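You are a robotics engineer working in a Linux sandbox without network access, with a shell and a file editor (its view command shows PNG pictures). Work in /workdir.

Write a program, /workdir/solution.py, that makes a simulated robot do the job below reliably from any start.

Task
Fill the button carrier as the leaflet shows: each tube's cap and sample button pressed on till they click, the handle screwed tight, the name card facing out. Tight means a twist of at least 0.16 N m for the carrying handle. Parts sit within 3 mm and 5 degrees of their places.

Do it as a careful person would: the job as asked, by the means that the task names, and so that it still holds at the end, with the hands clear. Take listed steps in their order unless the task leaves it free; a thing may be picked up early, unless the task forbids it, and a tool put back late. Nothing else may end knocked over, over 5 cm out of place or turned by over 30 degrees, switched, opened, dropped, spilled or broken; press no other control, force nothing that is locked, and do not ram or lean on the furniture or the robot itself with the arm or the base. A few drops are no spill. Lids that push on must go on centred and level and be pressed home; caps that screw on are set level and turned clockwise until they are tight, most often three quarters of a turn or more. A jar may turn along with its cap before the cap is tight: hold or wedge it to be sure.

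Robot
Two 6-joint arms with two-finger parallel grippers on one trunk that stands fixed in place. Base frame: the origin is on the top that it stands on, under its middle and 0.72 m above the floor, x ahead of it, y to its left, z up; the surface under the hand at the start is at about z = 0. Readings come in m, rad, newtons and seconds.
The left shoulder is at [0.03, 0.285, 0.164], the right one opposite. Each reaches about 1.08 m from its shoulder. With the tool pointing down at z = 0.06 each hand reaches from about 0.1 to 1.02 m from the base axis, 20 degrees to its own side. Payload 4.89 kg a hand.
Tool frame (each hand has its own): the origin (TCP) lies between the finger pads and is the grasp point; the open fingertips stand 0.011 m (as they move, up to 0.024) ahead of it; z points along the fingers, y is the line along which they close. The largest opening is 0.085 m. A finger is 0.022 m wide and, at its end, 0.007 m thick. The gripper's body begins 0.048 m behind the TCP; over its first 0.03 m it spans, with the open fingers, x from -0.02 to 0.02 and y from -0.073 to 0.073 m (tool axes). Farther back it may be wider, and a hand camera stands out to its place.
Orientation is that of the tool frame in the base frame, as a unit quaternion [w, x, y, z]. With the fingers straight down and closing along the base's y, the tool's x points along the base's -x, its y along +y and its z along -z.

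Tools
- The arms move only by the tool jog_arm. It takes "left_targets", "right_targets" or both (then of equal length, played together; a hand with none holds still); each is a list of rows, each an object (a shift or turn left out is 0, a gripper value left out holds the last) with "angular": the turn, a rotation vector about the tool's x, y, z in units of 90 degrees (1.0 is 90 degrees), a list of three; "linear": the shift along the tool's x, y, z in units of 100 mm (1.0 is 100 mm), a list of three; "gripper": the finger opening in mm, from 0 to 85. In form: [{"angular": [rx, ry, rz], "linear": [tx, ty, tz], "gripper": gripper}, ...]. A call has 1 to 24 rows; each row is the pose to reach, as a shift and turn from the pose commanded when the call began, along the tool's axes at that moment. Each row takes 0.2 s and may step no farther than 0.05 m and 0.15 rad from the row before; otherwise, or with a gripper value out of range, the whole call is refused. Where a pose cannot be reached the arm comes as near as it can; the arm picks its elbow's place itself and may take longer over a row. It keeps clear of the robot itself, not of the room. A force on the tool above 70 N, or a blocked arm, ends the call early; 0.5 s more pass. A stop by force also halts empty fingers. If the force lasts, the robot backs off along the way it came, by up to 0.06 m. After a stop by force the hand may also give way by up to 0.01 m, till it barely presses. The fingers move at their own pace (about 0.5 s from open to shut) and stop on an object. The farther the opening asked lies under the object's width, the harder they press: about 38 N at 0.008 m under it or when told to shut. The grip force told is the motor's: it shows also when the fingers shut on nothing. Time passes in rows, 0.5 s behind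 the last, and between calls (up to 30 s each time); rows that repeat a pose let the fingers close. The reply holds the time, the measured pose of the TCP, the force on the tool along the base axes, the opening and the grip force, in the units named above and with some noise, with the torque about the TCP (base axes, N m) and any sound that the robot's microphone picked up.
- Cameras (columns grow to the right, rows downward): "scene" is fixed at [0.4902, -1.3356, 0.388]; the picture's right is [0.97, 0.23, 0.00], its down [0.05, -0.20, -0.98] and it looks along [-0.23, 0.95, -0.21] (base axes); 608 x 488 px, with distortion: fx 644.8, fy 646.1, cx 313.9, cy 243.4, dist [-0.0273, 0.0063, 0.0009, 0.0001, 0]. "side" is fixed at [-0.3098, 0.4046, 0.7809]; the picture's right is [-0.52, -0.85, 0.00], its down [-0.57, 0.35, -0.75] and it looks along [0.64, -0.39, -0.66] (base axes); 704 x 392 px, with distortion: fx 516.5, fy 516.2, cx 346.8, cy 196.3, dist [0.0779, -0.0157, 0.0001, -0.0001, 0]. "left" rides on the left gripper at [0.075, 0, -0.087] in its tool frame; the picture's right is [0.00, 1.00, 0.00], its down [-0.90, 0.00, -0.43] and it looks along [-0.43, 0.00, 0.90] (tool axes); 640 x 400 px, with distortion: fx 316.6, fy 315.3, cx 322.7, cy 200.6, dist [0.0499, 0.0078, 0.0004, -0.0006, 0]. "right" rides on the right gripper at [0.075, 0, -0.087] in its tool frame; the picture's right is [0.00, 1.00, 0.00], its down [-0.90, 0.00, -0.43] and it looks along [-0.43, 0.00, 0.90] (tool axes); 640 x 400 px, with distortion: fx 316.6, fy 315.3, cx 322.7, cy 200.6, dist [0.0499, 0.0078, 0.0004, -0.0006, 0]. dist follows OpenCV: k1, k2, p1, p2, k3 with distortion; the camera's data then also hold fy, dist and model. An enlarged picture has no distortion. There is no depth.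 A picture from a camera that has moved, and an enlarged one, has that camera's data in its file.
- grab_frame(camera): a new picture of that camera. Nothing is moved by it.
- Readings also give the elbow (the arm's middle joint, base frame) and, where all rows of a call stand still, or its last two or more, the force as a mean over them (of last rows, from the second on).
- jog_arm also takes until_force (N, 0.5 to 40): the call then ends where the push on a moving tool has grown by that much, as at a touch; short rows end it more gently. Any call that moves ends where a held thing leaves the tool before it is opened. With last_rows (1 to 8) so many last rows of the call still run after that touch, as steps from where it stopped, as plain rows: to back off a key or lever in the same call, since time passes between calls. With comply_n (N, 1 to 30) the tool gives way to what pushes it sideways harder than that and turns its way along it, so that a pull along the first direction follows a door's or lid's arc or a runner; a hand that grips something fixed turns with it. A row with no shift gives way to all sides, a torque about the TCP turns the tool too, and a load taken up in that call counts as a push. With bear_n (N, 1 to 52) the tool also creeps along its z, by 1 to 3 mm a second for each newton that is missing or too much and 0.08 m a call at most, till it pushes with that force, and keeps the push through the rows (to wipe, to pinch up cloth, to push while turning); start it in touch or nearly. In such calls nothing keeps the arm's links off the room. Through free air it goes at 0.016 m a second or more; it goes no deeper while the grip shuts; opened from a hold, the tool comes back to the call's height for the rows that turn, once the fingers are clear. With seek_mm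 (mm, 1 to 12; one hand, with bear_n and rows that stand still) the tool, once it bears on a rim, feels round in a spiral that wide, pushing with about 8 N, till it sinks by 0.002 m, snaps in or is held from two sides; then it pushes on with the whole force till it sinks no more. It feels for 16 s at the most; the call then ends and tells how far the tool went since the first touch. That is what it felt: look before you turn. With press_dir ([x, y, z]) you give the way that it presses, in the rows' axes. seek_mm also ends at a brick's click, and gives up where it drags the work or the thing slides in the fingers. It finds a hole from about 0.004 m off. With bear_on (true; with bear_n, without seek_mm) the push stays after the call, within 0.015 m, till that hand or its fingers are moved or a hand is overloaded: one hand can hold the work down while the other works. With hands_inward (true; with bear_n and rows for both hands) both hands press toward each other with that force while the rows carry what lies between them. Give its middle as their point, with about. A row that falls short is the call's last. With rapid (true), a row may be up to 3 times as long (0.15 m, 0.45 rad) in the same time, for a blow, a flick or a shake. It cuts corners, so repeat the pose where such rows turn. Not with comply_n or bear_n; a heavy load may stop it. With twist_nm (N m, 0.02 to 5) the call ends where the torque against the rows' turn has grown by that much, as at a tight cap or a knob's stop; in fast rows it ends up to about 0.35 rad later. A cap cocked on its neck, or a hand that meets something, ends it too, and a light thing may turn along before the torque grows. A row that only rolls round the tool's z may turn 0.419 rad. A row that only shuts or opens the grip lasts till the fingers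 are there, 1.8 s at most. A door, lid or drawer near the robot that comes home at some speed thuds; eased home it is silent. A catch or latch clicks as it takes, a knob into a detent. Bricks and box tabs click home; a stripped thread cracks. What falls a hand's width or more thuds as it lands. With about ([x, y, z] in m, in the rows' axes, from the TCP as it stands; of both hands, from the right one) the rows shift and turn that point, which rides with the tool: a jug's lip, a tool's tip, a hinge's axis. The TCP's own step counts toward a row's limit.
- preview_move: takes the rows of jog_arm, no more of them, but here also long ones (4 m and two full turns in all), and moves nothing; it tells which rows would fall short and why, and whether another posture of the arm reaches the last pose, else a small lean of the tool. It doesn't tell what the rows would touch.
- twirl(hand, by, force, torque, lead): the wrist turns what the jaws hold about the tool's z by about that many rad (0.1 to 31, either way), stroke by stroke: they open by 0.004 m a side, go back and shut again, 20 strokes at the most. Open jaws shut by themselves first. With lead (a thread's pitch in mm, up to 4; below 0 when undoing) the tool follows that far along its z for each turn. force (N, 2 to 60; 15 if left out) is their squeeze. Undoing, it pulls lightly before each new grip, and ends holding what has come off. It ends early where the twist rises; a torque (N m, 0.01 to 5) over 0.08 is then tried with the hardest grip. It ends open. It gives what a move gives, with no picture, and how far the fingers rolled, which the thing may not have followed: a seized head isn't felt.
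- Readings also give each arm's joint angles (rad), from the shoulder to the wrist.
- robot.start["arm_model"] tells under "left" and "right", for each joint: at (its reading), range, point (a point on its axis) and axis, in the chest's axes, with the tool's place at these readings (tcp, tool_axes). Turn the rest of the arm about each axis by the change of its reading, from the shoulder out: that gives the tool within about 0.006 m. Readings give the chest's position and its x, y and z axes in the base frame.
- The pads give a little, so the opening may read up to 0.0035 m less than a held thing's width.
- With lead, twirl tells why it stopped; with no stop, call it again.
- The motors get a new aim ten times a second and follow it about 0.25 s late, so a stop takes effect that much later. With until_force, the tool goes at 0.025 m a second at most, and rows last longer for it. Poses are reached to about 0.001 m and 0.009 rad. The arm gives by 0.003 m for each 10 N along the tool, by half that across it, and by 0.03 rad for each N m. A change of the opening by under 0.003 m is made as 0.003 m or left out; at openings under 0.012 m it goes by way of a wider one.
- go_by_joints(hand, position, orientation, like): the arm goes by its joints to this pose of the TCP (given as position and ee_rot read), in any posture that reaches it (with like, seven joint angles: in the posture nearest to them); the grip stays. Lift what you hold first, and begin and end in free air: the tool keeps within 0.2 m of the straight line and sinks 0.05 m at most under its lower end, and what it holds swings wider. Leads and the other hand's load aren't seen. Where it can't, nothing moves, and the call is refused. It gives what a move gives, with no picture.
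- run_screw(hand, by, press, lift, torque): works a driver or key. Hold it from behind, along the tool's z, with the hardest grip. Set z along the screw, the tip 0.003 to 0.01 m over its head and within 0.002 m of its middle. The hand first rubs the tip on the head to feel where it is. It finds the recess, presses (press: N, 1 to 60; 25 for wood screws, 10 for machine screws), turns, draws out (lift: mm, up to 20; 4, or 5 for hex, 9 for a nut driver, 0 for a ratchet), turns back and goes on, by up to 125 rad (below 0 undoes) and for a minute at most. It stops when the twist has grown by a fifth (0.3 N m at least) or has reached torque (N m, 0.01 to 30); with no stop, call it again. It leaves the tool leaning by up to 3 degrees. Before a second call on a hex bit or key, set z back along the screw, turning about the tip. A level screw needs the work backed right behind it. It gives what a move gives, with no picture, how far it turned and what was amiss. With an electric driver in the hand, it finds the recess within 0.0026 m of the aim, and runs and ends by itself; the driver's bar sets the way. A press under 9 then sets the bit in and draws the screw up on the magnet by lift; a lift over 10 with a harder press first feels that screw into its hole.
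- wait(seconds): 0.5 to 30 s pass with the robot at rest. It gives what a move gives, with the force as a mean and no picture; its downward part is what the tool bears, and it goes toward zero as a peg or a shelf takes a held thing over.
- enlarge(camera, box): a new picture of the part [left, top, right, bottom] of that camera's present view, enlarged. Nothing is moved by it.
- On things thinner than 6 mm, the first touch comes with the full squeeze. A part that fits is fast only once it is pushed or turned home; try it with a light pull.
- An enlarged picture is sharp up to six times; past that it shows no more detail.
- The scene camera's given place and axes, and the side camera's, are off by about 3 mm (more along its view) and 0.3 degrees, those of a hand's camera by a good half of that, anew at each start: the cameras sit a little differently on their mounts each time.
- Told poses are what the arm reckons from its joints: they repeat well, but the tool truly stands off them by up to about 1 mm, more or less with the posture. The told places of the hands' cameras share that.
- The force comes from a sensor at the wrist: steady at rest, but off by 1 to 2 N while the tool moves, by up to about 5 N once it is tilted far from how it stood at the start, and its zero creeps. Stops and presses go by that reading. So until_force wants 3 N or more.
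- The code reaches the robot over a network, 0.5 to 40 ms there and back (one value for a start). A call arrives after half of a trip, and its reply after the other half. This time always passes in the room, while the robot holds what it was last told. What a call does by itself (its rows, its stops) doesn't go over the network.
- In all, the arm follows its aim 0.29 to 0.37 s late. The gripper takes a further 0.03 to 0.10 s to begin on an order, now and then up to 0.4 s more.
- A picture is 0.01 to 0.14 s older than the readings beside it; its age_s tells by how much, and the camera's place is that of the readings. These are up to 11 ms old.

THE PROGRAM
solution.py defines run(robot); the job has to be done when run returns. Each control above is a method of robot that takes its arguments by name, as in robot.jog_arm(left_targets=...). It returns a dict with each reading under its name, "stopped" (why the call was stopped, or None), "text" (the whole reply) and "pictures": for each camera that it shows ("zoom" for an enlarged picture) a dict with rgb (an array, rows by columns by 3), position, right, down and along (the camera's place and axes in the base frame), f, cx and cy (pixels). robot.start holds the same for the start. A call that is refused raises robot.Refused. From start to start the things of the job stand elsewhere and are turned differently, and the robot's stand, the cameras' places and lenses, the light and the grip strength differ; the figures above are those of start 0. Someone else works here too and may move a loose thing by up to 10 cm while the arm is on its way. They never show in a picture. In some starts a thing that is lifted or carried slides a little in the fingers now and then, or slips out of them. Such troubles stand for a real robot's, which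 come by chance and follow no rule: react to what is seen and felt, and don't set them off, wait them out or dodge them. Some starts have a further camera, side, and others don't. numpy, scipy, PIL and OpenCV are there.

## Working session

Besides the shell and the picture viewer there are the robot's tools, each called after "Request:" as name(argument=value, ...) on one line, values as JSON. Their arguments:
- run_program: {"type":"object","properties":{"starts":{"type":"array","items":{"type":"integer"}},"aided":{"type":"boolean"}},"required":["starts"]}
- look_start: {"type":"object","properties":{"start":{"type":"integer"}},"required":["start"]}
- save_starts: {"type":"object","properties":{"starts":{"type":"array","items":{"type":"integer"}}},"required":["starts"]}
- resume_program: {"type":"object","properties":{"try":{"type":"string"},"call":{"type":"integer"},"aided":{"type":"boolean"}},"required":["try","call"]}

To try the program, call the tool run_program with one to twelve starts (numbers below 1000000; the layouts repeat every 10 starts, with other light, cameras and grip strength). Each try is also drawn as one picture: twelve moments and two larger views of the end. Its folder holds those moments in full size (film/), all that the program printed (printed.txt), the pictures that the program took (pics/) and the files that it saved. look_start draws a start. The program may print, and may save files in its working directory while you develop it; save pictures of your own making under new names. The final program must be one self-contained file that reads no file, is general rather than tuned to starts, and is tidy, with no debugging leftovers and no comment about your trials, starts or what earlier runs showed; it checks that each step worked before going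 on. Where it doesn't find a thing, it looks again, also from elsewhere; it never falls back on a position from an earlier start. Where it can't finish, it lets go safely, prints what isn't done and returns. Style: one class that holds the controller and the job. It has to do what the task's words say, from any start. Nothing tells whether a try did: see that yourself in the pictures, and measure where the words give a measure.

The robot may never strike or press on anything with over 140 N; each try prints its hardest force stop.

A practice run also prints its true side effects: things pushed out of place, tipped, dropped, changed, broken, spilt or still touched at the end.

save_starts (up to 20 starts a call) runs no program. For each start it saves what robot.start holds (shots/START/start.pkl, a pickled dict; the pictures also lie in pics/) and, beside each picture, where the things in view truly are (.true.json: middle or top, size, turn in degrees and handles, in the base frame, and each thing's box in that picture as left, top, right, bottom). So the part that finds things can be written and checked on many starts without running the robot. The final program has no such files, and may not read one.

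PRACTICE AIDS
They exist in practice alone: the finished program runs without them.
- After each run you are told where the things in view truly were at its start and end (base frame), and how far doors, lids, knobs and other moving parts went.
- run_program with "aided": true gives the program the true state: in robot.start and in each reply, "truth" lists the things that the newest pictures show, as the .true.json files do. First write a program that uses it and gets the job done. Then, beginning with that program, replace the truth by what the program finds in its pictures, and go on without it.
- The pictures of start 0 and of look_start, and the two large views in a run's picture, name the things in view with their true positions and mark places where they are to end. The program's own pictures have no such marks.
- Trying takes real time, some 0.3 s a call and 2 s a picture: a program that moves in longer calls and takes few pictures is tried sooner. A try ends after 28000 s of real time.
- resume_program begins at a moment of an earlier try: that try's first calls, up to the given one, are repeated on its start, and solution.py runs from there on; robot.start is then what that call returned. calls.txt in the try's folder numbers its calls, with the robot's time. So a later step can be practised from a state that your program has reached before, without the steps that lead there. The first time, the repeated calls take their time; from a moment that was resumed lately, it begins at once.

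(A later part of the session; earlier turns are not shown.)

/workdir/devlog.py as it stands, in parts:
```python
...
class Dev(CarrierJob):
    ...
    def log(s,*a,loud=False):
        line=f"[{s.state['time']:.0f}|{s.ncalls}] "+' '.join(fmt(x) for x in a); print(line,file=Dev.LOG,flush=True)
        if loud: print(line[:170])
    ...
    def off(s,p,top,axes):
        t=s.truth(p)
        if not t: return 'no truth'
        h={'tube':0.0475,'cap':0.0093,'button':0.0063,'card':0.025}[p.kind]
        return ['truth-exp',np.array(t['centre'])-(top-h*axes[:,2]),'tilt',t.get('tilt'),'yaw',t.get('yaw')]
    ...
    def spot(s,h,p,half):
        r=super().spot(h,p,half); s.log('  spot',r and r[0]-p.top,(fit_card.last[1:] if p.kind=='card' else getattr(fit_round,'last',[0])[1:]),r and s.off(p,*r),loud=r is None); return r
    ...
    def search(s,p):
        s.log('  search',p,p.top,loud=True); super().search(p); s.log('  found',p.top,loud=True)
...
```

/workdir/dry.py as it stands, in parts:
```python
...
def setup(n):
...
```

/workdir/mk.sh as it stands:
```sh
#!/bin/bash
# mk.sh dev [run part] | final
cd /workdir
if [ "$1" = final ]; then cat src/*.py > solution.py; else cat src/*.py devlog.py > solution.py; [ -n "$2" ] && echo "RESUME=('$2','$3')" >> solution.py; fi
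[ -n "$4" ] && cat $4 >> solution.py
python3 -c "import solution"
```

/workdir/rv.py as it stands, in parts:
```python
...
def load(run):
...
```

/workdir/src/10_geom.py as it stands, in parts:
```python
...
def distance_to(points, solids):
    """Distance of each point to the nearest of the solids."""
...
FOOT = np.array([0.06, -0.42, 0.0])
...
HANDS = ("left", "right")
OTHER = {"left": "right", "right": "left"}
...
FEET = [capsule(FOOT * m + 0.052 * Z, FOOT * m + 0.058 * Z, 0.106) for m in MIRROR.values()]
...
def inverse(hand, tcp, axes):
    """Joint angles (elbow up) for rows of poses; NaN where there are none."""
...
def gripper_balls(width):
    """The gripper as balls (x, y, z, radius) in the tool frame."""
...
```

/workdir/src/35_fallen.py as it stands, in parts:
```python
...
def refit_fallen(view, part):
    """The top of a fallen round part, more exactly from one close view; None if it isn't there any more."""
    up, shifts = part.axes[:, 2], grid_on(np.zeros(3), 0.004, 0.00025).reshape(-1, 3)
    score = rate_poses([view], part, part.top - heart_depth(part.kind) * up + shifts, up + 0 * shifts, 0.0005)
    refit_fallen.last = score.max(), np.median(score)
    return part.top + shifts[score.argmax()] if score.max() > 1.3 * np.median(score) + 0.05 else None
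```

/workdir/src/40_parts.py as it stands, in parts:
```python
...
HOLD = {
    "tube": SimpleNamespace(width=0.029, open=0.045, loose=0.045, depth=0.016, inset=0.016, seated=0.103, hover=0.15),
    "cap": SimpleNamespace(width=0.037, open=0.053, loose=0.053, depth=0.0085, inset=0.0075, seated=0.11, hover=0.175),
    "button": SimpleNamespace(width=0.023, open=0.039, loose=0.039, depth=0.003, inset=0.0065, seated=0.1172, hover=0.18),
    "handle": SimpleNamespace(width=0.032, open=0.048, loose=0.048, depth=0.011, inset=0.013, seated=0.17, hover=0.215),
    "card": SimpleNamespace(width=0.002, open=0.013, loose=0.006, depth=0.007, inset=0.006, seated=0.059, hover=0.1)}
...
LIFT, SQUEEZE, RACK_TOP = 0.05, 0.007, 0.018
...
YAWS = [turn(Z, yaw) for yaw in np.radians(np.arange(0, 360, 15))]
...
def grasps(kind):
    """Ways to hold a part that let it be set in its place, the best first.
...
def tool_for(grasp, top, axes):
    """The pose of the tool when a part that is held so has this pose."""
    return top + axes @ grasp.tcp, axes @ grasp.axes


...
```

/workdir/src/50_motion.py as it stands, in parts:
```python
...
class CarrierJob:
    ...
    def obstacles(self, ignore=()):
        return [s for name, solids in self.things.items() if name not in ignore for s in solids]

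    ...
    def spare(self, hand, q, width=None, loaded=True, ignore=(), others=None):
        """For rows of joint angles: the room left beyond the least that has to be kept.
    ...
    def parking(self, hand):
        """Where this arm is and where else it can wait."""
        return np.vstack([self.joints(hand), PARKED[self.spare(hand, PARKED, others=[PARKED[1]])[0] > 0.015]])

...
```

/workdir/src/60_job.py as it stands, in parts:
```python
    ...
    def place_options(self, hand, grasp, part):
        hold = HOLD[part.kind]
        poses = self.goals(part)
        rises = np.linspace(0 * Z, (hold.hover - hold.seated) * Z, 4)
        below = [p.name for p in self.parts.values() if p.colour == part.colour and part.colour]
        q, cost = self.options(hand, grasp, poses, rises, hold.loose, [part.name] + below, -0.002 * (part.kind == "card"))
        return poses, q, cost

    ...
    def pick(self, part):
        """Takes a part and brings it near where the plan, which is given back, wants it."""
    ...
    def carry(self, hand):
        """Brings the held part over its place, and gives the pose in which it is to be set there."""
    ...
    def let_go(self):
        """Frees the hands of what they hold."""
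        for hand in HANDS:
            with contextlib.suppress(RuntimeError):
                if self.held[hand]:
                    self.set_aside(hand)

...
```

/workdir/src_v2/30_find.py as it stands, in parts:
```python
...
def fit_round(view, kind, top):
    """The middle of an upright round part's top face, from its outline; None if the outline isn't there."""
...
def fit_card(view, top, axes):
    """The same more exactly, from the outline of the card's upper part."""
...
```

```bash
cd /workdir; sed -n 331,600p src/60_job.py; cat devlog.py
```

```text
        """Brings the held part over the best of these targets, and gives that pose."""
        part = self.held[hand].part
        for _ in range(3):
            poses, q, cost = targets(hand, self.held[hand], part)
            best = np.nan_to_num(cost + 3 * np.abs(q[-1] - self.joints(hand)) @ LEVER, nan=np.inf, posinf=np.inf).argmin()
            if cost[best] == np.inf or not self.make_way(hand, q[-1:, best]):
                break
            arrived = np.abs(q[-1, best] - self.joints(hand)) @ LEVER < 0.01 or self.go(hand, q[-1, best])
            self.check_grip(hand)
            if arrived:
                return poses[best]
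        raise RuntimeError(f"there is no room to set the {part.name} down")

    def carry(self, hand):
        """Brings the held part over its place, and gives the pose in which it is to be set there."""
        part = self.held[hand].part
        for _ in range(4):
            top, axes = self.bring(hand, self.place_options)
            planned, yaw = self.seat(part), self.carrier[2]
            seat = self.sight_seat(hand, part)
            if seat is None:
                self.search_carrier([self.snap(hand)])
            elif norm(seat - planned) < 0.008:
                self.check_hold(hand)
                return top + seat - planned, turn(Z, self.carrier[2] - yaw) @ axes
        raise RuntimeError(f"the {part.name} doesn't get to its place")

    def sight_seat(self, hand, part):
        """Measures from close by where the top of a part has to go; None if that place isn't there."""
        seat = self.seat(part)
        if part.kind in ("cap", "button"):
            below = {"cap": "tube", "button": "cap"}[part.kind]
            top = at(seat, HOLD[below].seated)
            top = fit_round(self.snap_at(hand, top, 0.035), below, top)
            return None if top is None else at(top, seat[2])
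        place = fit_carrier(self.snap(hand), self.carrier)
        if place is None:
            return None
        if part.kind == "card" and norm((place - self.carrier) * [1, 1, 0.1]) < 0.004:
            # Little of the carrier shows from here, so the earlier measure keeps half its weight.
            place = (place + self.carrier) / 2
        self.note_carrier(place)
        return self.seat(part)

    # -- setting down

    def lower(self, hand, top, axes, start, force):
        """Lowers the held part from start over a pose till it touches; gives how far its top is still over that pose."""
        tcp, tool = tool_for(self.held[hand], top, axes)
        self.slide(hand, tcp + start * Z, tool, step=0.012, until_force=force)
        if not self.state["stopped"]:
            self.slide(hand, tcp - 0.006 * Z, tool, step=0.004, until_force=force)
        self.check_grip(hand)
        return self.held_pose(hand)[0][2] - top[2]

    def set_in(self, hand, top, axes):
        """Lowers the held part into its place; where it stops short, it is lifted and tried a little to the side."""
        part = self.held[hand].part
        start, force, inside = ENTRY[part.kind]
        for aside in TRIES:
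            over = self.lower(hand, top + turn(Z, self.carrier[2]) @ aside, axes, start, force)
            if over < inside:
                return
            start = over + 0.004
            self.slide(hand, self.pose(hand)[0] + 0.004 * Z)
        self.slide(hand, self.pose(hand)[0] + 0.02 * Z, step=0.012)
        raise RuntimeError(f"the {part.name} doesn't go in")

    def set_aside(self, hand):
        """Puts the held part down gently where there is room."""
        self.held[hand].part.fallen = True
        self.lower(hand, *self.bring(hand, self.rest_options), 0.015, 3)
        self.release(hand)

    def release(self, hand):
        part, pose = self.held[hand].part, self.held_pose(hand)
        self.set_fingers(hand, HOLD[part.kind].loose)
        self.held[hand] = None
        self.note(part, *pose)
        self.slide(hand, self.pose(hand)[0] + LIFT * Z, step=0.015)

    def see_seated(self, hand, part, over=0.0):
        """Checks that a round part stands in its place, and gives the middle of its top."""
        top = self.seat(part) + over * Z
        view = self.snap_at(hand, top, 0.04)
        seen = fit_round(view, part.kind, top)
        if seen is None:
            part.placed, part.fallen = False, True
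            raise RuntimeError(f"the {part.name} is not in its place")
        return seen

    def upright_over(self, hand, point, rise, width, ignore):
        """Brings the hand over a point with its fingers straight down, and gives the tool's axes."""
        grasp = SimpleNamespace(tcp=np.zeros(3), axes=DOWN)
        q, cost = self.options(hand, grasp, [(point, axes) for axes in YAWS], (0 * Z, rise * Z), width, ignore)
        best = np.nan_to_num(cost + np.abs(q[-1] - self.joints(hand)) @ LEVER, nan=np.inf, posinf=np.inf).argmin()
        if cost[best] == np.inf or not (self.make_way(hand, q[-1:, best]) and self.go(hand, q[-1, best])):
            raise RuntimeError("the hand has no room over the carrier")
        return YAWS[best] @ DOWN

    def press_home(self, hand, part):
        """Presses a cap or a button with the shut fingertips, harder and harder till it clicks."""
        tip = tip_of(0.0)
        axes = self.upright_over(hand, self.seat(part) + tip * Z, 0.04, self.width(hand), [p.name for p in self.parts.values() if p.colour == part.colour])
        tcp = at(self.see_seated(hand, part, 0.001), HOLD[part.kind].seated + tip)
        self.set_fingers(hand, 0.0)
        self.slide(hand, tcp + 0.012 * Z, axes, until_force=5)
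        self.slide(hand, tcp - 0.004 * Z, axes, step=0.003, until_force=5)
        level = self.state["stopped"] and self.pose(hand)[0][2] < tcp[2] + 0.003
        for force in (15, 28, 40, 52):
            if level and not self.clicked:
                self.jog(hand, [self.pose(hand)] * 4, bear_n=force)
        self.slide(hand, tcp + 0.035 * Z, axes)
        if not self.clicked:
            part.placed, part.fallen = bool(level), not level
            raise RuntimeError(f"the {part.name} doesn't click")

    def screw_tight(self, hand, part):
        """Runs the handle down its stud, then turns on till the twist is there."""
        grasp = grasps("handle")[0]
        axes = self.upright_over(hand, self.seat(part) + grasp.tcp, 0.055, 0.048, [part.name])
        top = self.see_seated(hand, part, 0.005)
        self.slide(hand, top + grasp.tcp + 0.03 * Z, axes)
        if not self.slide(hand, top + grasp.tcp, axes, step=0.008, until_force=6):
            raise RuntimeError("something is in the way of the fingers at the handle")
        for _ in range(5):
            if self.call("twirl", hand=hand, by=12, force=15, torque=0.07, lead=1.25)["stopped"]:
                break
        twist = 0
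        for _ in range(3):
            self.call("twirl", hand=hand, by=0.7, force=30, torque=1.5 * TIGHT, lead=1.25)
            twist = self.try_twist(hand)
            if twist > 1.1 * TIGHT:
                break
        self.slide(hand, self.pose(hand)[0] + 0.06 * Z, step=0.015)
        if twist < TIGHT:
            raise RuntimeError(f"the handle takes a twist of only {twist:.2f} N m")

    def try_twist(self, hand):
        """Turns the knob on in small steps, and gives the twist that it then bears."""
        idle, twists = self.state[hand + "_torque"][2], []
        self.set_fingers(hand, 0.0)
        while len(twists) < 12 and (len(twists) < 2 or min(twists[-2:]) < 1.3 * TIGHT):
            self.call("jog_arm", **{hand + "_targets": [{"angular": [0, 0, 0.01]}] * 2})
            twists.append(self.state[hand + "_torque"][2] - idle)
        self.set_fingers(hand, HOLD["handle"].loose)
        return np.mean(twists[-2:])

    # -- the job

    def view_card(self, hand, top, axes, sides):
        """Looks at the card's face from the first of these sides that the hand can; gives its pose and its printed side."""
        middle = top - 0.02 * Z
        for side, aside in itertools.product(sides, (0, 0.5, -0.5)):
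            if self.look_at(hand, middle, 0.25, unit(aside * axes[:, 1] - 0.6 * side * axes[:, 0] - Z)):
                view = self.snap_at(hand, middle, 0.065)
                pose, slant = fit_card(view, top, axes), unit(view.eye - middle) @ axes[:, 0]
                if pose is not None and abs(slant) > 0.25:
                    return pose, np.sign(slant) * (1 if shows_print(view, *pose) else -1)
        raise RuntimeError("the card can't be made out")

    def inspect_card(self, part):
        self.search(part)
        plan = self.plan(part)
        self.make_way(plan.hand, plan.postures, ignore=[part.name])
        pose, part.face = self.view_card(plan.hand, part.top, part.axes, (1, -1))
        self.note(part, *pose)

    def see_card(self, hand, part):
        """Checks that the card stands in its holder with its name facing out."""
        seat, axes = self.seat(part), turn(Z, self.carrier[2])
        (top, seen), face = self.view_card(hand, seat, axes, [-1])
        if face > 0 or norm(top - seat) > 0.004 or abs(seen[:, 1] @ axes[:, 0]) > 0.07:
            raise RuntimeError("the card doesn't stand right in its holder")

    def is_seated(self, part):
        """Whether a part was last seen in its place."""
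        miss = part.top - self.seat(part)
        return norm(miss[:2]) < 0.004 and abs(miss[2]) < ENTRY[part.kind][2] and part.axes[2, 2] > 0.99

    def put(self, part):
        """Brings a part into its place and lets go of it there; one that lies badly is righted first."""
        for _ in range(4):
            if part.kind == "card":
                self.inspect_card(part)
            plan = self.pick(part)
            if plan.direct:
                pose = self.carry(plan.hand)
                self.clicked = False
                self.set_in(plan.hand, *pose)
                self.release(plan.hand)
                part.placed = True
                return plan.hand
            self.set_aside(plan.hand)
            self.search(part)
        raise RuntimeError(f"the {part.name} can't be righted")

    def let_go(self):
        """Frees the hands of what they hold."""
        for hand in HANDS:
            with contextlib.suppress(RuntimeError):
                if self.held[hand]:
                    self.set_aside(hand)

    def fit(self, part):
        """Does one part's step, again if it goes wrong."""
        hand = None
        for attempt in range(6):
            if attempt and not part.placed:
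                self.search(part)
                part.placed = self.is_seated(part)
            try:
                if not part.placed:
                    hand = self.put(part)
                hand = hand or min(HANDS, key=lambda hand: norm(self.pose(hand)[0] - part.top))
                if part.kind == "handle":
                    self.screw_tight(hand, part)
                elif part.kind == "card":
                    self.see_card(hand, part)
                elif part.kind != "tube":
                    self.press_home(hand, part)
                elif not self.is_seated(part) or not attempt:
                    self.see_seated(hand, part)
                self.note_carrier(self.carrier)
                part.done = True
                return
            except (RuntimeError, self.robot.Refused) as trouble:
                print("Trying again:", trouble)
                self.let_go()
        raise RuntimeError(f"the {part.name} can't be fitted")

    def steps(self):
        return [self.parts[kind, colour] for kind in HOLD for colour in (self.layout if kind in COLOURED else [None])]

    def do(self):
        try:
            if self.layout is None:
                self.survey()
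            for part in self.steps():
                below = [p for p in self.steps()[:self.steps().index(part)] if p.colour == part.colour and p.colour]
                if not part.done and all(p.done for p in below) and not any(self.held.values()):
                    try:
                        self.fit(part)
                    except RuntimeError as trouble:
                        print("Left out:", trouble)
        except (RuntimeError, self.robot.Refused) as trouble:
            print("Stopped:", trouble)
        left = [part.name for part in self.parts.values() if not part.done]
        if left:
            print("Not done:", ", ".join(left))
        for hand in HANDS:
            if self.pose(hand)[0][2] < 0.25:
                self.go(hand, PARKED[1])


def run(robot):
    CarrierJob(robot).do()


# ======== development only
import pickle, os, glob, time, functools
def fmt(x):
    if isinstance(x,np.ndarray): return '('+' '.join(f'{v*1e3:.1f}' if x.size==3 and np.abs(x).max()<0.8 else f'{v:.2f}' for v in x.ravel())+')' if x.size<9 else 'R'
    if isinstance(x,(float,np.floating)): return f'{x:.4g}'
    if isinstance(x,(tuple,list)): return '['+' '.join(fmt(v) for v in x)+']'
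    if isinstance(x,SimpleNamespace): return getattr(x,'name','ns')
    return str(x)
TN={'tube':'%s button tube','cap':'%s cap','button':'%s sample button'}
class Dev(CarrierJob):
    ncalls=0; npics=0; LOG=None
    def __init__(s,robot):
        P=robot.start.setdefault('pictures',{})
        for h in HANDS:
            if h not in P: P[h]=robot.grab_frame(camera=h)['pictures'][h]
        super().__init__(robot); s.tr={t['name']:t for t in robot.start.get('truth',[])}; s.saved=[]
        Dev.LOG=open('log.txt','w')
    def log(s,*a,loud=False):
        line=f"[{s.state['time']:.0f}|{s.ncalls}] "+' '.join(fmt(x) for x in a); print(line,file=Dev.LOG,flush=True)
        if loud: print(line[:170])
    def call(s,control,**k):
        r=super().call(control,**k); s.ncalls+=1
        if r.get('pictures') and control in('grab_frame','enlarge'): 
            s.fresh={t['name']:t for t in r.get('truth',[])}
            cur=getattr(s,'now','') or ''; cur={'card':'name card'}.get(cur,cur.replace(' tube',' button tube').replace('button','sample button') if cur.endswith('button') else cur.replace(' tube',' button tube'))
            for n,t in s.fresh.items():
                o=s.tr.get(n)
                if o and n!=cur and not getattr(s,'was',None)==n and (norm(np.subtract(o['centre'],t['centre']))>0.003 or abs(o.get('tilt',0)-t.get('tilt',0))>4):
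                    s.log('    MOVED',n,np.array(o['centre']),np.array(t['centre']),t.get('tilt'),loud=t['centre'][2]>0.001)
                s.tr[n]=t
            if cur not in s.fresh: s.tr.pop(cur,None)
        st=r.get('stopped')
        if r.get('heard'): s.log('    heard',r['heard'],loud='snap' not in str(r['heard']))
        if st and 'as much as was asked' not in st and 'twist at' not in st: s.log('    STOP',control,st[:150],loud=True)
        if control=='twirl': s.log('    twirl',k['by'],r.get('fingers rolled'),st,s.pose(k['hand'])[0])
        return r
    def jog(s,hand,poses,opening=None,**o):
        r=super().jog(hand,poses,opening,**o); d=s.pose(hand)[0]-poses[-1][0]
        if 'out of reach' in s.state['text']:
            s.log('    SHORT',hand,d,s.joints(hand),s.joints(OTHER[hand]),loud=True); s.log([l for l in s.state['text'].split('\n') if 'reach' in l])
        return r
    def set_fingers(s,h,o):
        r=super().set_fingers(h,o); s.log('    fingers',o*1e3,r*1e3,s.state[h+'_finger_force']); return r
    def snap(s,hand,box=None):
        v=super().snap(hand,box); s.last_view=v
        s.saved.append(dict(n=s.ncalls,hand=hand,box=box,eye=v.eye,axes=v.axes,lens=v.lens,dist=v.dist,gains=s.gains[hand],pose=s.pose(hand),width=s.width(hand),
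            held=s.held[hand] and (s.held[hand].part.name,*s.held_pose(hand)),carrier=s.carrier,truth=s.fresh,why=__import__('sys')._getframe(2 if box else 1).f_code.co_name,now=getattr(s,'now',None),
            jpg=cv2.imencode('.png',np.uint8(np.clip(v.rgb,0,1)*255))[1] if False else None))
        return v
    def truth(s,p):
        t=s.fresh.get('name card' if p.kind=='card' else TN.get(p.kind,'%s')%p.colour)
        return t
    def off(s,p,top,axes):
        t=s.truth(p)
        if not t: return 'no truth'
        h={'tube':0.0475,'cap':0.0093,'button':0.0063,'card':0.025}[p.kind]
        return ['truth-exp',np.array(t['centre'])-(top-h*axes[:,2]),'tilt',t.get('tilt'),'yaw',t.get('yaw')]
    def plan(s,p):
        t=time.time(); r=super().plan(p); s.log('  plan',r.hand,'cost',r.cost,'tilt',round(float(np.degrees(np.arcsin(r.grasp.axes[2,0])))),r.grasp.tcp,round(time.time()-t,1)); return r
    def spot(s,h,p,half):
        r=super().spot(h,p,half); s.log('  spot',r and r[0]-p.top,(fit_card.last[1:] if p.kind=='card' else getattr(fit_round,'last',[0])[1:]),r and s.off(p,*r),loud=r is None); return r
    def check_hold(s,h):
        p=s.held[h].part; a=s.held_pose(h)
        super().check_hold(h); b=s.held_pose(h); d=(b[0]-a[0])@s.pose(h)[1]; o=s.off(p,*a)
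        s.log('  hold',s.width(h),s.state[h+'_finger_force'],'moved',d,'dr',fit_round.last[0][2]*1e3,fit_round.last[1:],o,loud=norm(d)>0.002 or (o!='no truth' and norm(o[1])>0.003))
    def sight_seat(s,h,p):
        a=s.seat(p); r=super().sight_seat(h,p); s.log('  seat',r,None if r is None else r-a,fit_round.last[1:] if p.kind in('cap','button') else fit_carrier.last,loud=r is None); return r
    def lower(s,h,top,axes,start,force):
        r=super().lower(h,top,axes,start,force); s.log('  lower',r*1e3,(s.held_pose(h)[0]-top),s.force(h),bool(s.state['stopped']),loud=r>ENTRY[s.held[h].part.kind][2]); return r
    def see_seated(s,h,p,over=0.0):
        r=super().see_seated(h,p,over); s.log('  seated',r-s.seat(p),fit_round.last[1:],s.off(p,r,np.eye(3))); return r
    def view_card(s,h,top,axes,sides):
        r=super().view_card(h,top,axes,sides); s.log('  card',r[0][0]-top,r[1],shows_print.last,fit_card.last[1],s.off(s.parts['card',None],*r[0]),loud=True); return r
    def try_twist(s,h):
        r=super().try_twist(h); s.log('  twist',r,loud=True); return r
    def search(s,p):
        s.log('  search',p,p.top,loud=True); super().search(p); s.log('  found',p.top,loud=True)
    def search_carrier(s,first=()):
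        super().search_carrier(first); s.log('  carrier',s.carrier)
    def survey(s):
        tr=dict(s.tr); super().survey(); s.log('survey',s.layout,s.wall,s.correction['left'][:3],s.correction['right'][:3])
        for p in s.parts.values():
            t=s.tr.get('name card' if p.kind=='card' else TN.get(p.kind,'%s')%p.colour); e=None if not t or p.top is None else norm((p.top-t['centre'])[:2])
            s.log('  ',p,p.top,e and e*1e3,loud=p.top is None or bool(e and e>0.006))
    def fit(s,p):
        s.now=p.name; s.log('FIT',p)
        pickle.dump({k:v for k,v in vars(s).items() if k not in('robot','state','saved','last_view','cameras')},open(f'ck_{p.name.replace(" ","_")}_{s.ncalls}.pkl','wb'))
        super().fit(p)
        if p.name==STOP_AFTER: raise RuntimeError('enough')
    def __setattr__(s,k,v):
        if k=='trouble': s.log('  TROUBLE',v,loud=True)
        object.__setattr__(s,k,v)
def run(robot):
    j=Dev(robot)
    if RESUME:
        vars(j).update(pickle.load(open(glob.glob(f'/workdir/runs/{RESUME[0]}*/**/ck_{RESUME[1]}_*.pkl',recursive=True)[0],'rb')))
    try: j.do(); j.log('END',[p.name for p in j.parts.values() if not p.done],loud=True); extra(j)
    finally: pickle.dump(j.saved,open('views.pkl','wb'))
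def extra(j):
    p=j.parts['card',None]; j.call('enlarge',camera='scene',box=[200,150,440,340]); j.log('card',j.truth(p),j.carrier and j.seat(p) if False else '')
RESUME=None
STOP_AFTER=None
```

```bash
cd /workdir; cat dry.py; echo ------; cat dryc.py; echo -----; cat t32.py; echo ----; cat rv.py; echo ----; cat x.py; echo ----; cat t42.py; ls runs shots
```

```text
from lib import *; from d8 import *
import sys,time
from t7 import views
class Fake(CarrierJob):
    def __init__(s,start):
        class R: pass
        r=R(); r.start=start; super().__init__(r); s.state={k:v for k,v in start.items() if k!='pictures'}; s.rows=0
    def jog(s,hand,poses,opening=None,**o):
        p,ax=poses[-1]; q=inverse(hand,p,ax)[0]; assert np.isfinite(q).all(),'ik'
        x,y,z,w=Rotation.from_matrix(ax).as_quat(); s.state.update({hand+'_position':p,hand+'_ee_rot':[w,x,y,z],hand+'_joint angles':np.insert(q,2,0),'stopped':None}); s.rows+=len(poses); return True
    def set_fingers(s,hand,o): s.state[hand+'_grip_width']=o if o>0.039 or not getattr(s,'cur',None) else max(o,HOLD[s.cur.kind].width)
    def spot(s,h,p,half): return p.top,p.axes
    def check_hold(s,h): pass
    def check_grip(s,h): pass
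    def sight_seat(s,h,p): return s.seat(p)
    def snap(s,h,box=None): return None
def setup(n):
    start=pickle.load(open(f'shots/{n%10 if n%10!=6 else 6}/start.pkl','rb')); j=Fake(start); V,T,D=views(20+n%10)
    j.slide('right',at(j.pose('right')[0],0.36)); miss=list(j.parts.values())
    for k in 'ACDB':
        if k in V: miss=j.take_in(V[k],miss)
    for p in miss:
        j.note(p,at(T[p.colour+' button tube']['centre'],0.1))
    j.floor=0.0; j.read_leaflet([V['A']]); j.search_carrier([V['C']]); j.wall=find_wall(V['D']) if 'D' in V else 0.592
    return j
if __name__=='__main__':
  for n in map(int,sys.argv[1:]):
    j=setup(n); t=time.time(); line=f'{n}:'
    for p in j.steps():
        try:
            j.cur=p; pl=j.plan(p); line+=f' {p.kind[0]}{pl.hand[0].upper()}{np.degrees(np.arcsin(pl.grasp.axes[2,0])):.0f}/{pl.cost:.1f}'
            h=j.pick(p); top,ax=j.carry(h)
            if p.kind=='card': line+=f' along {pl.grasp.tcp[1]*1e3:.0f} lean {np.degrees(np.arccos(min(ax[2,2],1))):.0f}'
            j.slide(h,*tool_for(j.held[h],top,ax)); j.cur=None; j.release(h); p.placed=True; j.note_carrier(j.carrier)
            if p.kind in('cap','button'): j.upright_over(h,j.seat(p)+0.024*Z,0.04,j.width(h),[q.name for q in j.parts.values() if q.colour==p.colour])
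            if p.kind=='handle': j.upright_over(h,j.seat(p),0.055,0.048,[p.name])
        except RuntimeError as e:
            line+=f' !!{e}!!'; pickle.dump({k:v for k,v in vars(j).items() if k not in('robot','cameras')},open(f'fail{n}.pkl','wb')); j.held={h:None for h in HANDS}; p.placed=True; j.note_carrier(j.carrier)
    print(line,f'rows {j.rows} {time.time()-t:.0f}s',flush=True)
------
from dry import *
for n in map(int,sys.argv[1:]):
    j=setup(n); 
    for p in j.steps()[:-1]:
        p.placed=True
    j.note_carrier(j.carrier); p=j.steps()[-1]
    for h in HANDS: j.go(h,PARKED[1])
    for face in (1,-1):
        p.face=face
        try:
            pl=j.plan(p); _,q,c=j.place_options(pl.hand,pl.grasp,p)
            print(n,face,pl.hand,round(pl.cost,2),'tilt',round(np.degrees(np.arcsin(pl.grasp.axes[2,0]))),np.round(pl.grasp.tcp*1e3,1),'place cost',c)
        except RuntimeError as e: print(n,face,e)
-----
from dry import *
class F2(Fake):
    def low_way(s,hand,goal,up):
        t=time.time(); w=super().low_way(hand,goal,up); p=s.held[hand].part
        if w is None: s.out+=f' {p.name}:NO WAY'; return w
        P=np.array([x[0] for x in w]); A=np.array([x[1] for x in w]); r=s.spare(hand,inverse(hand,P,A)); k=np.argmax(r>0.002)
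        B=s.held[hand].balls; low=P[:,2]+(B[:,:3]@A[:,2].T-B[:,3:]).min(0)
        rot=Rotation.from_matrix(A[1:]@A[:-1].transpose(0,2,1)).magnitude().max()
        s.paths.append((p,P,low)); s.out+=f' {p.kind[0]}:{len(w)}r/{r[k:].min()*1e3:.0f}'
        assert norm(np.diff(P,axis=0),axis=1).max()<0.05 and rot<0.15,(rot,); s.tt=max(s.tt,time.time()-t)
        return w
import dry; dry.Fake=F2
N=list(map(int,sys.argv[1:])); ims=[]
for i,n in enumerate(N):
    j=setup(n); j.paths=[]; j.out=''; j.tt=0
    G=grid_on(np.array([0.17,0,0.004]),(0.3,0.55),0.001); im=np.full(G.shape,255,np.uint8); im[distance_to(G,j.obstacles()+POST)<=0]=200
    for p in j.steps():
        j.cur=p
        try: h=j.pick(p); top,a=j.carry(h); j.slide(h,*tool_for(j.held[h],top,a)); j.cur=None; j.release(h)
        except RuntimeError as e: j.out+=f' !!{e}!!'; j.held={h:None for h in HANDS}
        p.placed=True; j.note_carrier(j.carrier)
    for p,P,low in j.paths:
        U=np.c_[(P[:,1]+0.55)*1e3,(P[:,0]+0.13)*1e3].astype(np.int32); cv2.polylines(im,[U],False,(0,0,0),1)
        for u,l in zip(U,low): cv2.circle(im,tuple(map(int,u)),3,(0,170,0) if l<0.015 else (0,0,255) if l<0.045 else (255,160,0) if l<0.09 else (255,0,0),-1)
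    print(n,j.out,round(j.tt,1)); ims.append(im[::-1,::-1])
Image.fromarray(np.vstack(ims[:2])).save('v/a.png')
----
from lib import *
import pickle,json,glob,os
from PIL import Image
np.set_printoptions(precision=1,suppress=True,linewidth=190)
def load(run):
    d=sorted(glob.glob(f'/workdir/runs/{run}*'))[0]; S=pickle.load(open(d+'/views.pkl','rb'))
    F=[f for f in sorted(glob.glob(d+'/pics/*.png'),key=lambda f:int(os.path.basename(f).split('_')[0])) if not os.path.basename(f).startswith('000')]
    J=[json.load(open(f[:-4]+'.json')) for f in F]; i=0; out=[]
    for e in S:
        while i<len(F) and not(norm(np.array(J[i]['position'])-e['eye'])<0.008 and abs(J[i]['f']-e['lens'][0,0])<0.01 and norm(np.array(J[i]['along'])-e['axes'][:,2])<0.01): i+=1
        if i==len(F): break
        out.append(SimpleNamespace(**e,file=F[i])); i+=1
    return out
def view(e):
    rgb=cv2.GaussianBlur(np.float32(np.asarray(Image.open(e.file).convert('RGB'))*e.gains/255),(0,0),0.7)
    return SimpleNamespace(rgb=rgb,lens=e.lens,dist=e.dist,eye=e.eye,axes=e.axes)
def draw(v,pts,col=(0,255,0),im=None,k=1):
    if im is None: im=np.ascontiguousarray(cv2.resize(np.uint8(np.clip(v.rgb,0,1)*255),None,fx=k,fy=k,interpolation=cv2.INTER_CUBIC))
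    for u in project(v,pts).reshape(-1,2): cv2.circle(im,tuple(int(x) for x in np.clip(np.rint((u+0.5)*k-0.5),-99,9999)),1,col,-1)
    return im
def save(ims,out,cols=3):
    h=max(i.shape[0] for i in ims); w=max(i.shape[1] for i in ims); W=np.zeros((h*((len(ims)+cols-1)//cols),w*min(cols,len(ims)),3),np.uint8)
    for k,i in enumerate(ims): W[k//cols*h:k//cols*h+i.shape[0],k%cols*w:k%cols*w+i.shape[1]]=i
    Image.fromarray(W).save(out)
def crop(im,v,p,r,k=1):
    u=(project(v,p)*k).astype(int); P=np.pad(im,((r,r),(r,r),(0,0))); u=np.clip(u,0,np.array(im.shape[1::-1])); return P[u[1]:u[1]+2*r,u[0]:u[0]+2*r]
----
def run(robot):
    j=Dev(robot)
    try:
        j.survey()
        key=int(round(robot.start['left_position'][0]*1e4)); n=0
        x=j.parts['tube','pink'].top[0]; n={281:0,266:1}.get(int(round(x*1e3)),None)
        n=0 if abs(x-0.281)<0.004 else 1 if abs(x-0.266)<0.004 else 2
        SETS=[[('t',12,0.5,0),('t',30,0.5,0),('t',0,4,0.05),('t',0,4,0.11)],
              [('c',30,8,0),('c',45,20,0),('c',60,4,0),('c',0,90,0)],
              [('t',0,60,0),('t',0,110,0),('t',60,25,0),('t',0,15,0.05)]]
        for k,(c,(surf,tilt,h,speed)) in enumerate(zip(('blue','yellow','pink','teal'),SETS[n])):
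            p=j.parts['button',c]; j.now=p.name
            j.low_way=lambda *a: None
            hand=j.pick(p)
            if surf=='t': spot=np.array([0.36,-0.04,0.013+h/1000])+[0.05*(k%2),0.07*(k//2),0]
            else: spot=at(j.carrier,0.043+h/1000)+turn(Z,j.carrier[2])@[0,(-0.07,-0.03,0.03,0.07)[k],0]
            if tilt>=30: spot[2]-=0.0012
            g=j.held[hand]
            poses=[(spot,ax@turn(g.axes[:,1],s*np.radians(tilt))) for ax in YAWS for s in (1,-1)]
            q,cost=j.options(hand,g,poses,(0*Z,0.03*Z),0.04,['carrier'],-0.006)
            b=np.nan_to_num(cost+np.abs(q[-1]-j.joints(hand))@LEVER,nan=np.inf,posinf=np.inf).argmin()
            if cost[b]==np.inf: j.log('no room',tilt,h,loud=True); j.set_fingers(hand,0.04); j.held[hand]=None; continue
            j.make_way(hand,q[-1:,b]); ok=j.go(hand,q[-1,b]); j.slide(hand,*tool_for(g,*poses[b]),step=0.006,until_force=4)
            j.snap(hand); t0=j.truth(p)
            if speed:
                d=np.array([0.1*speed*0.2*10,0,0])*10*0.1
                rows=[{'linear':[10*speed*0.2*(i+1),0,0],'gripper':16 if i<1 else 60} for i in range(6)]
                j.call('jog_arm',**{hand+'_targets':rows})
            j.set_fingers(hand,0.05); j.held[hand]=None; out=[]
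            for w in (0,2):
                if w: j.call('wait',seconds=w)
                j.snap(hand); t=j.truth(p); out.append(t and (np.array(t['centre']),t['tilt']))
            j.slide(hand,j.pose(hand)[0]+0.12*Z); j.snap(hand); t=j.truth(p); out.append(t and (np.array(t['centre']),t['tilt']))
            j.log('DROP',surf,tilt,h,speed,t0 and (np.array(t0['centre']),t0['tilt']),'->',out,loud=True)
    finally: pickle.dump(j.saved,open('views.pkl','wb'))
----
from rv import *
import time
TN={'tube':'%s button tube','cap':'%s cap','button':'%s sample button'}
H={'tube':0.0475,'cap':0.0093,'button':0.0063,'handle':0.07}
ims=[]
for run,name,c in (('026_start40','purple tube',None),('026_start43','yellow tube',None),('026_start44','blue cap',None),('026_start45','blue button',None),('026_start47','orange button',None),('026_start46','handle',None),('026_start47','handle',None)):
    L=[e for e in load(run) if e.why=='_fit' and e.now==name][1:]
    k=name.split()[-1]; part=SimpleNamespace(kind=k,colour=name.split()[0] if k!='handle' else None)
    t=L[0].truth.get(TN.get(k,'%s')%part.colour); V=[view(e) for e in L]
    rays=stray_rays(V[0],part); print(run,name,len(V),[r[0]*1e3 for r in rays],t and (t['centre'],t['tilt']))
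    if len(V)<3 or not rays: continue
    aim=np.array(t['centre']) if t else V[1].eye+V[1].axes@np.r_[cv2.undistortPoints(np.array([[[320.,200]]]),V[1].lens,V[1].dist)[0,0],1]*0.26
    ray=min(rays,key=lambda r:norm(r-aim,axis=1).min())
    t0=time.time(); top,ax,sc=fit_fallen(V,part,ray); print('   ',(top-H[k]*ax[:,2])*1e3,np.degrees(np.arccos(ax[2,2])).round(1),round(sc,2),round(time.time()-t0,1))
    for v in V[1:]:
        pts=np.vstack([round_outline(v,top-d*ax[:,2],r,w,ax[:,2],24)[0] for r,d,w,_,_ in PIECES[k]])
        ims.append(crop(draw(v,pts,k=1.3),v,top-H[k]*ax[:,2],150,1.3))
save(ims,'v/a.png',6)
runs:
002_start7
003_start7
004_start4
005_start4
006_start8
007_start0
007_start8
008_start20
008_start21
008_start22
008_start23
008_start24
008_start25
008_start26
008_start27
008_start28
008_start29
009_start20
010_start20
011_start20
012_start20
013_start20
014_start20
015_start20
016_start30
017_start30
018_start30
019_start30
020_start30
021_start30
022_start31
022_start32
022_start33
022_start34
022_start35
023_start31
024_start31
025_start40
025_start41
025_start42
025_start43
025_start44
025_start45
025_start46
025_start47
025_start48
025_start49
026_start40
026_start43
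026_start44
026_start45
026_start46
026_start47
027_start0
027_start1
027_start2
028_start30
028_start31
028_start34

shots:
0
1
10
11
12
13
14
15
17
18
19
2
3
4
5
6
7
8
9
```

```bash
cd /workdir; python3 - <<'E'
s=open('devlog.py').read()
s=s.replace("""    def spot(s,h,p,half):
        r=super().spot(h,p,half); s.log('  spot',r and r[0]-p.top,(fit_card.last[1:] if p.kind=='card' else getattr(fit_round,'last',[0])[1:]),r and s.off(p,*r),loud=r is None); return r""",
"""    def spot(s,h,p):
        r=super().spot(h,p); s.log('  spot',r and r[0]-p.top,(fit_card.last[1:] if p.kind=='card' else refit_fallen.last if p.fallen else getattr(fit_round,'last',[0])[1:]),r and s.off(p,*r),loud=r is None or p.fallen); return r""")
s=s.replace("""'moved',d,'dr',fit_round.last[0][2]*1e3,fit_round.last[1:],o,""","""'moved',d,getattr(find_slide,'last',0),o,""")
s=s.replace("""s.log('  plan',r.hand,'cost',r.cost,'tilt',round(float(np.degrees(np.arcsin(r.grasp.axes[2,0])))),r.grasp.tcp,round(time.time()-t,1)); return r""",
"""s.log('  plan',r.hand,r.direct,'cost',r.cost,'tilt',round(float(np.degrees(np.arcsin(np.clip(r.grasp.axes[2,0],-1,1))))),r.grasp.tcp,round(time.time()-t,1),loud=p.fallen); return r""")
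s=s.replace("""s.log('  search',p,p.top,loud=True); super().search(p); s.log('  found',p.top,loud=True)""",
"""s.log('  search',p,p.top,p.fallen,loud=True); super().search(p); s.log('  found',p.top,'tilt',round(float(np.degrees(np.arccos(np.clip(p.axes[2,2],-1,1))))),s.off(p,p.top,p.axes),loud=True)""")
s=s.replace("""        if k=='trouble': s.log('  TROUBLE',v,loud=True)""","""        if k=='located': s.log('  located',v[0],v[2:],loud=True)""")
s=s.replace("""    def search_carrier(s""","""    def let_go(s):
        s.log('  TROUBLE',__import__('sys').exc_info()[1]); super().let_go()
    def search_carrier(s""")
open('devlog.py','w').write(s)
s=open('dry.py').read()
s=s.replace("def spot(s,h,p,half)","def spot(s,h,p)").replace("h=j.pick(p); top,ax=j.carry(h)","h=j.pick(p).hand; top,ax=j.carry(h)")
open('dry.py','w').write(s)
s=open('t32.py').read()
s=s.replace("h=j.pick(p);","h=j.pick(p).hand;")
open('t32.py','w').write(s)
E
cat lib.py d8.py | head -40; ./mk.sh dev; (time python3 dry.py 0 1 2 3 4) > d1.txt 2>&1 & (time python3 dry.py 5 6 7 8 9) > d2.txt 2>&1; wait; cat d1.txt d2.txt
```

```text
import glob
_src=''.join(open(f).read() for f in sorted(glob.glob('/workdir/src/*.py')))
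exec(compile(_src,'all','exec'))
import pickle,glob,numpy as np
from PIL import Image, ImageDraw
def L(s,run='008'):
    return pickle.load(open(glob.glob(f'/workdir/runs/{run}_start{s}/**/data.pkl',recursive=True)[0],'rb'))
def sheet(items,out,cols=3,scale=1):
    ims=[]
    for t,a in items:
        im=Image.fromarray(np.asarray(a)).convert('RGB')
        if scale!=1: im=im.resize((int(im.width*scale),int(im.height*scale)),Image.LANCZOS)
        d=ImageDraw.Draw(im); d.rectangle([0,0,6*len(t)+4,11],fill=(0,0,0)); d.text((2,0),t,fill=(255,255,0)); ims.append(im)
    w=max(i.width for i in ims); h=max(i.height for i in ims); rows=(len(ims)+cols-1)//cols
    W=Image.new('RGB',(w*min(cols,len(ims)),h*rows))
    for k,im in enumerate(ims): W.paste(im,((k%cols)*w,(k//cols)*h))
    W.save(out)
import json,cv2
def pic(path):
    d=json.load(open(path.replace('.png','.json'))); d['rgb']=np.array(Image.open(path).convert('RGB')); return d
def dots(im,uv,k=1,col=(255,0,0),r=1):
    for u in np.reshape(uv,(-1,2)):
        if np.all(np.abs(u)<5000): cv2.circle(im,tuple(int(round(x)) for x in (u+.5)*k-.5),r,col,-1)
    return im
def big(rgb,k): return cv2.resize(np.ascontiguousarray(rgb),None,fx=k,fy=k,interpolation=cv2.INTER_CUBIC)
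0: tR0/0.5 tR0/0.4 tR0/0.5 tR0/0.7 tR0/0.6 tR0/0.6 cL0/0.6 cL-24/2.2 cR0/0.4 cL0/1.3 cL0/0.6 cL0/0.3 bL0/0.9 bL0/1.1 bL0/0.7 bL12/1.5 bL0/0.7 bL0/0.8 hR0/0.4 cR0/1.2 along -34 lean 0 rows 2004 84s
1: tR0/0.4 tR0/0.3 tR0/0.4 tR0/0.5 tR0/0.5 tR0/0.5 cL0/0.6 cL-24/1.7 cL0/0.3 cL0/0.4 cL0/1.1 cL0/0.2 bL0/0.9 bL0/1.1 bL0/0.7 bL12/1.5 bL0/0.7 bL0/0.9 hR0/0.4 cR0/1.2 along -34 lean 0 rows 1927 85s
2: tL0/0.4 tL0/0.3 tL0/0.4 tL0/0.6 tR0/0.6 tR0/0.7 cL0/0.6 cL-24/2.3 cL0/0.3 cL0/0.4 cL-12/1.2 cL0/0.2 bL0/0.8 bL0/0.9 bL0/0.6 bL0/1.1 bL0/0.7 bL0/0.7 hR0/0.6 cR0/1.2 along -34 lean 0 rows 1878 73s
3: tR0/0.4 tR0/0.3 tR0/0.5 tR0/0.6 tR0/0.6 tR0/0.5 cL0/0.6 cL-24/2.2 cL0/0.3 cL0/0.4 cL0/0.7 cL0/0.2 bL0/0.9 bL0/1.2 bL0/0.7 bR0/1.5 bR0/0.8 bL0/0.9 hR0/0.5 cR0/1.8 along -34 lean 0 rows 2141 87s
4: tL0/0.3 tL0/0.2 tL0/0.3 tL0/0.4 tL0/0.5 tL0/0.4 cL0/0.6 cL-12/1.4 cL0/0.3 cL0/0.6 cL-12/1.4 cR0/0.5 bR0/0.9 bL0/1.0 bL0/0.6 bL0/1.1 bL0/0.7 bL0/0.8 hL12/0.7 cR-6/2.0 along 37 lean 0 rows 1822 69s

real	6m52.193s
user	6m47.827s
sys	0m1.579s
5: tR0/0.4 tR0/0.6 tR0/0.5 tR0/0.6 tR0/0.5 tR0/0.6 cL0/0.6 cL-24/1.9 cL0/0.2 !!no hand has room for the blue cap!! cL-12/1.5 cL0/0.2 bL0/1.0 bL0/0.4 bL0/0.8 bR0/1.7 bR0/0.8 bL0/1.0 hR0/0.5 cR0/1.2 along 34 lean 0 rows 1937 87s
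6: tR0/0.5 tR0/0.3 tR0/0.4 tR0/0.6 tR0/0.6 tR0/0.6 cL0/0.6 cL-24/2.3 cL0/0.3 cL0/0.5 cL0/0.7 cL0/0.3 bL0/0.9 bL0/1.2 bL0/0.7 bR0/1.5 bR0/0.8 bR0/0.9 hR0/0.3 cR0/1.1 along -34 lean 0 rows 1935 79s
7: tL0/0.3 tL0/0.2 tL0/0.4 tL0/0.4 tL0/0.5 tL0/0.4 cL0/0.8 cL-24/1.7 cL0/0.3 cL0/0.6 cL0/0.6 cR0/0.4 bR0/1.0 bL0/1.2 bL0/0.7 bL0/1.2 bL0/0.8 bL0/0.9 hR0/0.5 cR0/1.3 along -34 lean 0 rows 1878 74s
8: tR0/0.6 tR0/0.4 tR0/0.5 tL0/0.8 tL0/0.8 tL0/0.7 cL0/0.6 cL-24/1.9 cL0/0.3 cL0/0.6 cL0/0.7 cR0/0.5 bR0/1.0 bL0/1.0 bL0/0.7 bL0/1.2 bL0/0.8 bL0/0.8 hR0/0.4 cR0/1.1 along 34 lean 0 rows 2047 80s
9: tR0/0.5 tR0/0.4 tR0/0.5 tL0/0.6 tL0/0.7 tL0/0.6 cL0/0.5 cL-24/2.4 cL0/0.2 cL0/0.3 cL0/0.7 cL0/0.2 bL0/0.9 bL0/1.2 bL0/0.7 bR0/1.5 bR0/0.8 bL0/0.9 hR0/0.4 cR0/1.2 along -34 lean 0 rows 2219 80s

real	6m54.689s
user	6m50.914s
sys	0m1.466s
```

```bash
cd /workdir; cat > t43.py <<'E'
from dry import *
j=setup(5); vars(j).update(pickle.load(open('fail5.pkl','rb')))
for k in ('layout','carrier'): print(getattr(j,k))
p=j.parts['cap','blue']; print(p.top,[ (q.name,q.top.round(3)) for q in j.parts.values() if q.kind in('cap','button') and not q.placed])
starts=[(p.top,a) for a in YAWS]
for g in grasps('cap'):
    row=[]
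    for h in HANDS:
        ups=np.array([a@g.up for _,a in starts])
        tcp, axes = map(np.array, zip(*(tool_for(g, *pose) for pose in starts)))
        q=np.array([inverse(h,tcp+r,axes) for r in np.linspace(0*ups,LIFT*ups,4)])
        pl=j.parking(OTHER[h])
        room=j.spare(h,q.reshape(-1,6),HOLD['cap'].open,False,[p.name],pl).reshape(len(pl),4,-1).min(1).max(0)
        _,_,c=j.place_options(h,g,p)
        row.append(f'{h} pick {room.max()*1e3:.1f} place {c.min():.2f}')
    print(round(np.degrees(np.arcsin(g.axes[2,0]))),g.tcp.round(4),row)
E
python3 t43.py
```

```text
['pink', 'yellow', 'teal', 'blue', 'purple', 'orange']
[ 0.2 -0.   0. ]
[ 0.1 -0.3  0. ] [('purple cap', array([ 0.1, -0.3,  0. ])), ('blue cap', array([ 0.1, -0.3,  0. ])), ('orange cap', array([ 0.2, -0.2,  0. ])), ('pink button', array([ 0.3, -0.4,  0. ])), ('purple button', array([ 0.3, -0.3,  0. ])), ('blue button', array([ 0.3, -0.5,  0. ])), ('teal button', array([ 0.3, -0.3,  0. ])), ('yellow button', array([0.4, 0.2, 0.1])), ('orange button', array([ 0.3, -0.4,  0. ]))]
0 [0. 0. 0.] ['left pick -35.4 place 0.00', 'right pick -1000.0 place 0.00']
12 [0. 0. 0.] ['left pick -36.5 place 0.00', 'right pick -1000.0 place 0.00']
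-12 [-0.  0.  0.] ['left pick -21.0 place 0.00', 'right pick -1000.0 place 0.00']
12 [0. 0. 0.] ['left pick -31.9 place 0.00', 'right pick -1000.0 place 0.00']
24 [0. 0. 0.] ['left pick -27.2 place 0.00', 'right pick -1000.0 place 0.00']
-12 [-0. -0.  0.] ['left pick -16.6 place 0.00', 'right pick -1000.0 place 0.00']
-24 [-0.  0.  0.] ['left pick -5.1 place 0.00', 'right pick -1000.0 place 0.00']
36 [0. 0. 0.] ['left pick -7.1 place 0.00', 'right pick -21.4 place 0.00']
24 [0. 0. 0.] ['left pick -22.8 place 0.00', 'right pick -1000.0 place 0.00']
-24 [-0. -0.  0.] ['left pick -0.6 place 0.00', 'right pick -1000.0 place 0.00']
-36 [-0.  0.  0.] ['left pick -5.9 place 0.00', 'right pick -5.9 place 0.00']
45 [0. 0. 0.] ['left pick -13.6 place 0.00', 'right pick -9.2 place 0.00']
46 [0. 0. 0.] ['left pick -13.0 place 0.00', 'right pick -8.1 place 0.00']
36 [0. 0. 0.] ['left pick -2.1 place 0.00', 'right pick -17.4 place 0.00']
-45 [-0.  0.  0.] ['left pick -13.6 place 0.00', 'right pick -6.2 place 0.00']
55 [0. 0. 0.] ['left pick -25.8 place 0.00', 'right pick -5.2 place 0.00']
-46 [-0.  0.  0.] ['left pick -13.0 place 0.00', 'right pick -5.5 place 0.00']
-36 [-0. -0.  0.] ['left pick -1.3 place 0.00', 'right pick -1.3 place 0.00']
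45 [0. 0. 0.] ['left pick -9.3 place 0.00', 'right pick -4.5 place 0.00']
-55 [-0.  0.  0.] ['left pick -27.5 place 0.00', 'right pick -27.5 place 0.00']
-45 [-0. -0.  0.] ['left pick -9.3 place 0.00', 'right pick -1.5 place 0.00']
```

```bash
cd /workdir; cat >> t43.py <<'E'
np.set_printoptions(precision=4)
print(p.top,j.parts['cap','purple'].top, norm((p.top-FOOT)[:2]))
for g in grasps('cap'):
  for h in HANDS:
    ups=np.array([a@g.up for _,a in starts])
    tcp, axes = map(np.array, zip(*(tool_for(g, *pose) for pose in starts)))
    q=np.array([inverse(h,tcp+r,axes) for r in np.linspace(0*ups,LIFT*ups,4)])
    pl=j.parking(OTHER[h])
    room=j.spare(h,q.reshape(-1,6),HOLD['cap'].open,False,[p.name],pl).reshape(len(pl),4,-1).min(1).max(0)
    if room.max()>-0.0025:
        i=room.argmax(); B=gripper_balls(0.053); P=tcp[i]+B[:,:3]@axes[i].T
        print(round(np.degrees(np.arcsin(g.axes[2,0]))),h,room.max(),i,'obst',(distance_to(P,j.obstacles([p.name]))-B[:,3]).min(),'feet',(distance_to(P,FEET)-B[:,3]).min(),'floor',(P[:,2]-B[:,3]).min(), B[(P[:,2]-B[:,3]).argmin()])
E
python3 t43.py | tail -12; diff <(sed -n '/^def gripper_balls/,/return/p' src_v1/10_geom.py) <(sed -n '/^def gripper_balls/,/return/p' src/10_geom.py); diff <(sed -n '/^def grasps/,/return/p' src_v1/40_parts.py) <(sed -n '/^def grasps/,/return/p' src/40_parts.py)
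```

```text
55 [0. 0. 0.] ['left pick -25.8 place 0.00', 'right pick -5.2 place 0.00']
-46 [-0.  0.  0.] ['left pick -13.0 place 0.00', 'right pick -5.5 place 0.00']
-36 [-0. -0.  0.] ['left pick -1.3 place 0.00', 'right pick -1.3 place 0.00']
45 [0. 0. 0.] ['left pick -9.3 place 0.00', 'right pick -4.5 place 0.00']
-55 [-0.  0.  0.] ['left pick -27.5 place 0.00', 'right pick -27.5 place 0.00']
-45 [-0. -0.  0.] ['left pick -9.3 place 0.00', 'right pick -1.5 place 0.00']
[ 0.0788 -0.3185  0.019 ] [ 0.1486 -0.3234  0.019 ] 0.10323722998930014
-24 left -0.0005503705755227611 17 obst 0.012757758301188636 feet -0.0005503705755227611 floor 0.005285485228077374 [ 0.009  -0.0295  0.0185  0.002 ]
36 left -0.0020902236423113 5 obst 0.012776601333996234 feet -0.001329561587948348 floor 0.005425704411885739 [-0.009  -0.0295  0.0185  0.002 ]
-36 left -0.0013295615879482924 17 obst 0.012776601333996234 feet -0.001329561587948348 floor 0.005425704411885739 [ 0.009  -0.0295  0.0185  0.002 ]
-36 right -0.001329561587948459 17 obst 0.012776601333996234 feet -0.001329561587948348 floor 0.005425704411885739 [ 0.009  -0.0295  0.0185  0.002 ]
-45 right -0.0015389151786448767 17 obst 0.012804672778454306 feet -0.0015389151786448351 floor 0.005619603495389971 [ 0.009  -0.0295  0.0185  0.002 ]
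10a11
>             balls += [(1.5 * x, s * (half + 0.003), tip - 0.002, 0.002)]
2c2,5
<     """Ways to hold a part, the best first: a cost, the TCP and the tool's axes from the middle of its top, and the way up."""
---
>     """Ways to hold a part that let it be set in its place, the best first.
> 
>     Each has a cost, the TCP and the tool's axes from the middle of the part's top, and the way up.
>     """
6c9
<         choices = [(yaw, tilt, (0.034 * end - 0.0008 * tilt * np.sign(yaw)) * Y)
---
>         choices = [(yaw, tilt, (0.034 * end - 0.0008 * tilt * np.sign(yaw)) * Y, hold.inset)
10c13
<         choices = [(0, tilt, back * np.sign(tilt) * X) for tilt in (0, 12, -12, 24, -24, 36, -36, 45, -45)
---
>         choices = [(0, tilt, back * np.sign(tilt) * X, hold.inset) for tilt in (0, 12, -12, 24, -24, 36, -36, 45, -45)
12c15,16
<     for yaw, tilt, aside in choices:
---
>         choices += [(0, tilt, 0 * X, 0.006) for tilt in (46, -46, 55, -55) if kind != "button"]
>     for yaw, tilt, aside, inset in choices:
14,15c18,19
<         raised = 0.005 * abs(axes[2, 0]) * (kind in ("cap", "button"))
<         tcp = aside + (raised - hold.depth) * Z - (tip_of(hold.width) - hold.inset) * axes[:, 2]
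---
>         raised = 0.008 * abs(axes[2, 0]) * (kind in ("cap", "button"))
>         tcp = aside + (raised - hold.depth) * Z - (tip_of(hold.width) - inset) * axes[:, 2]
```

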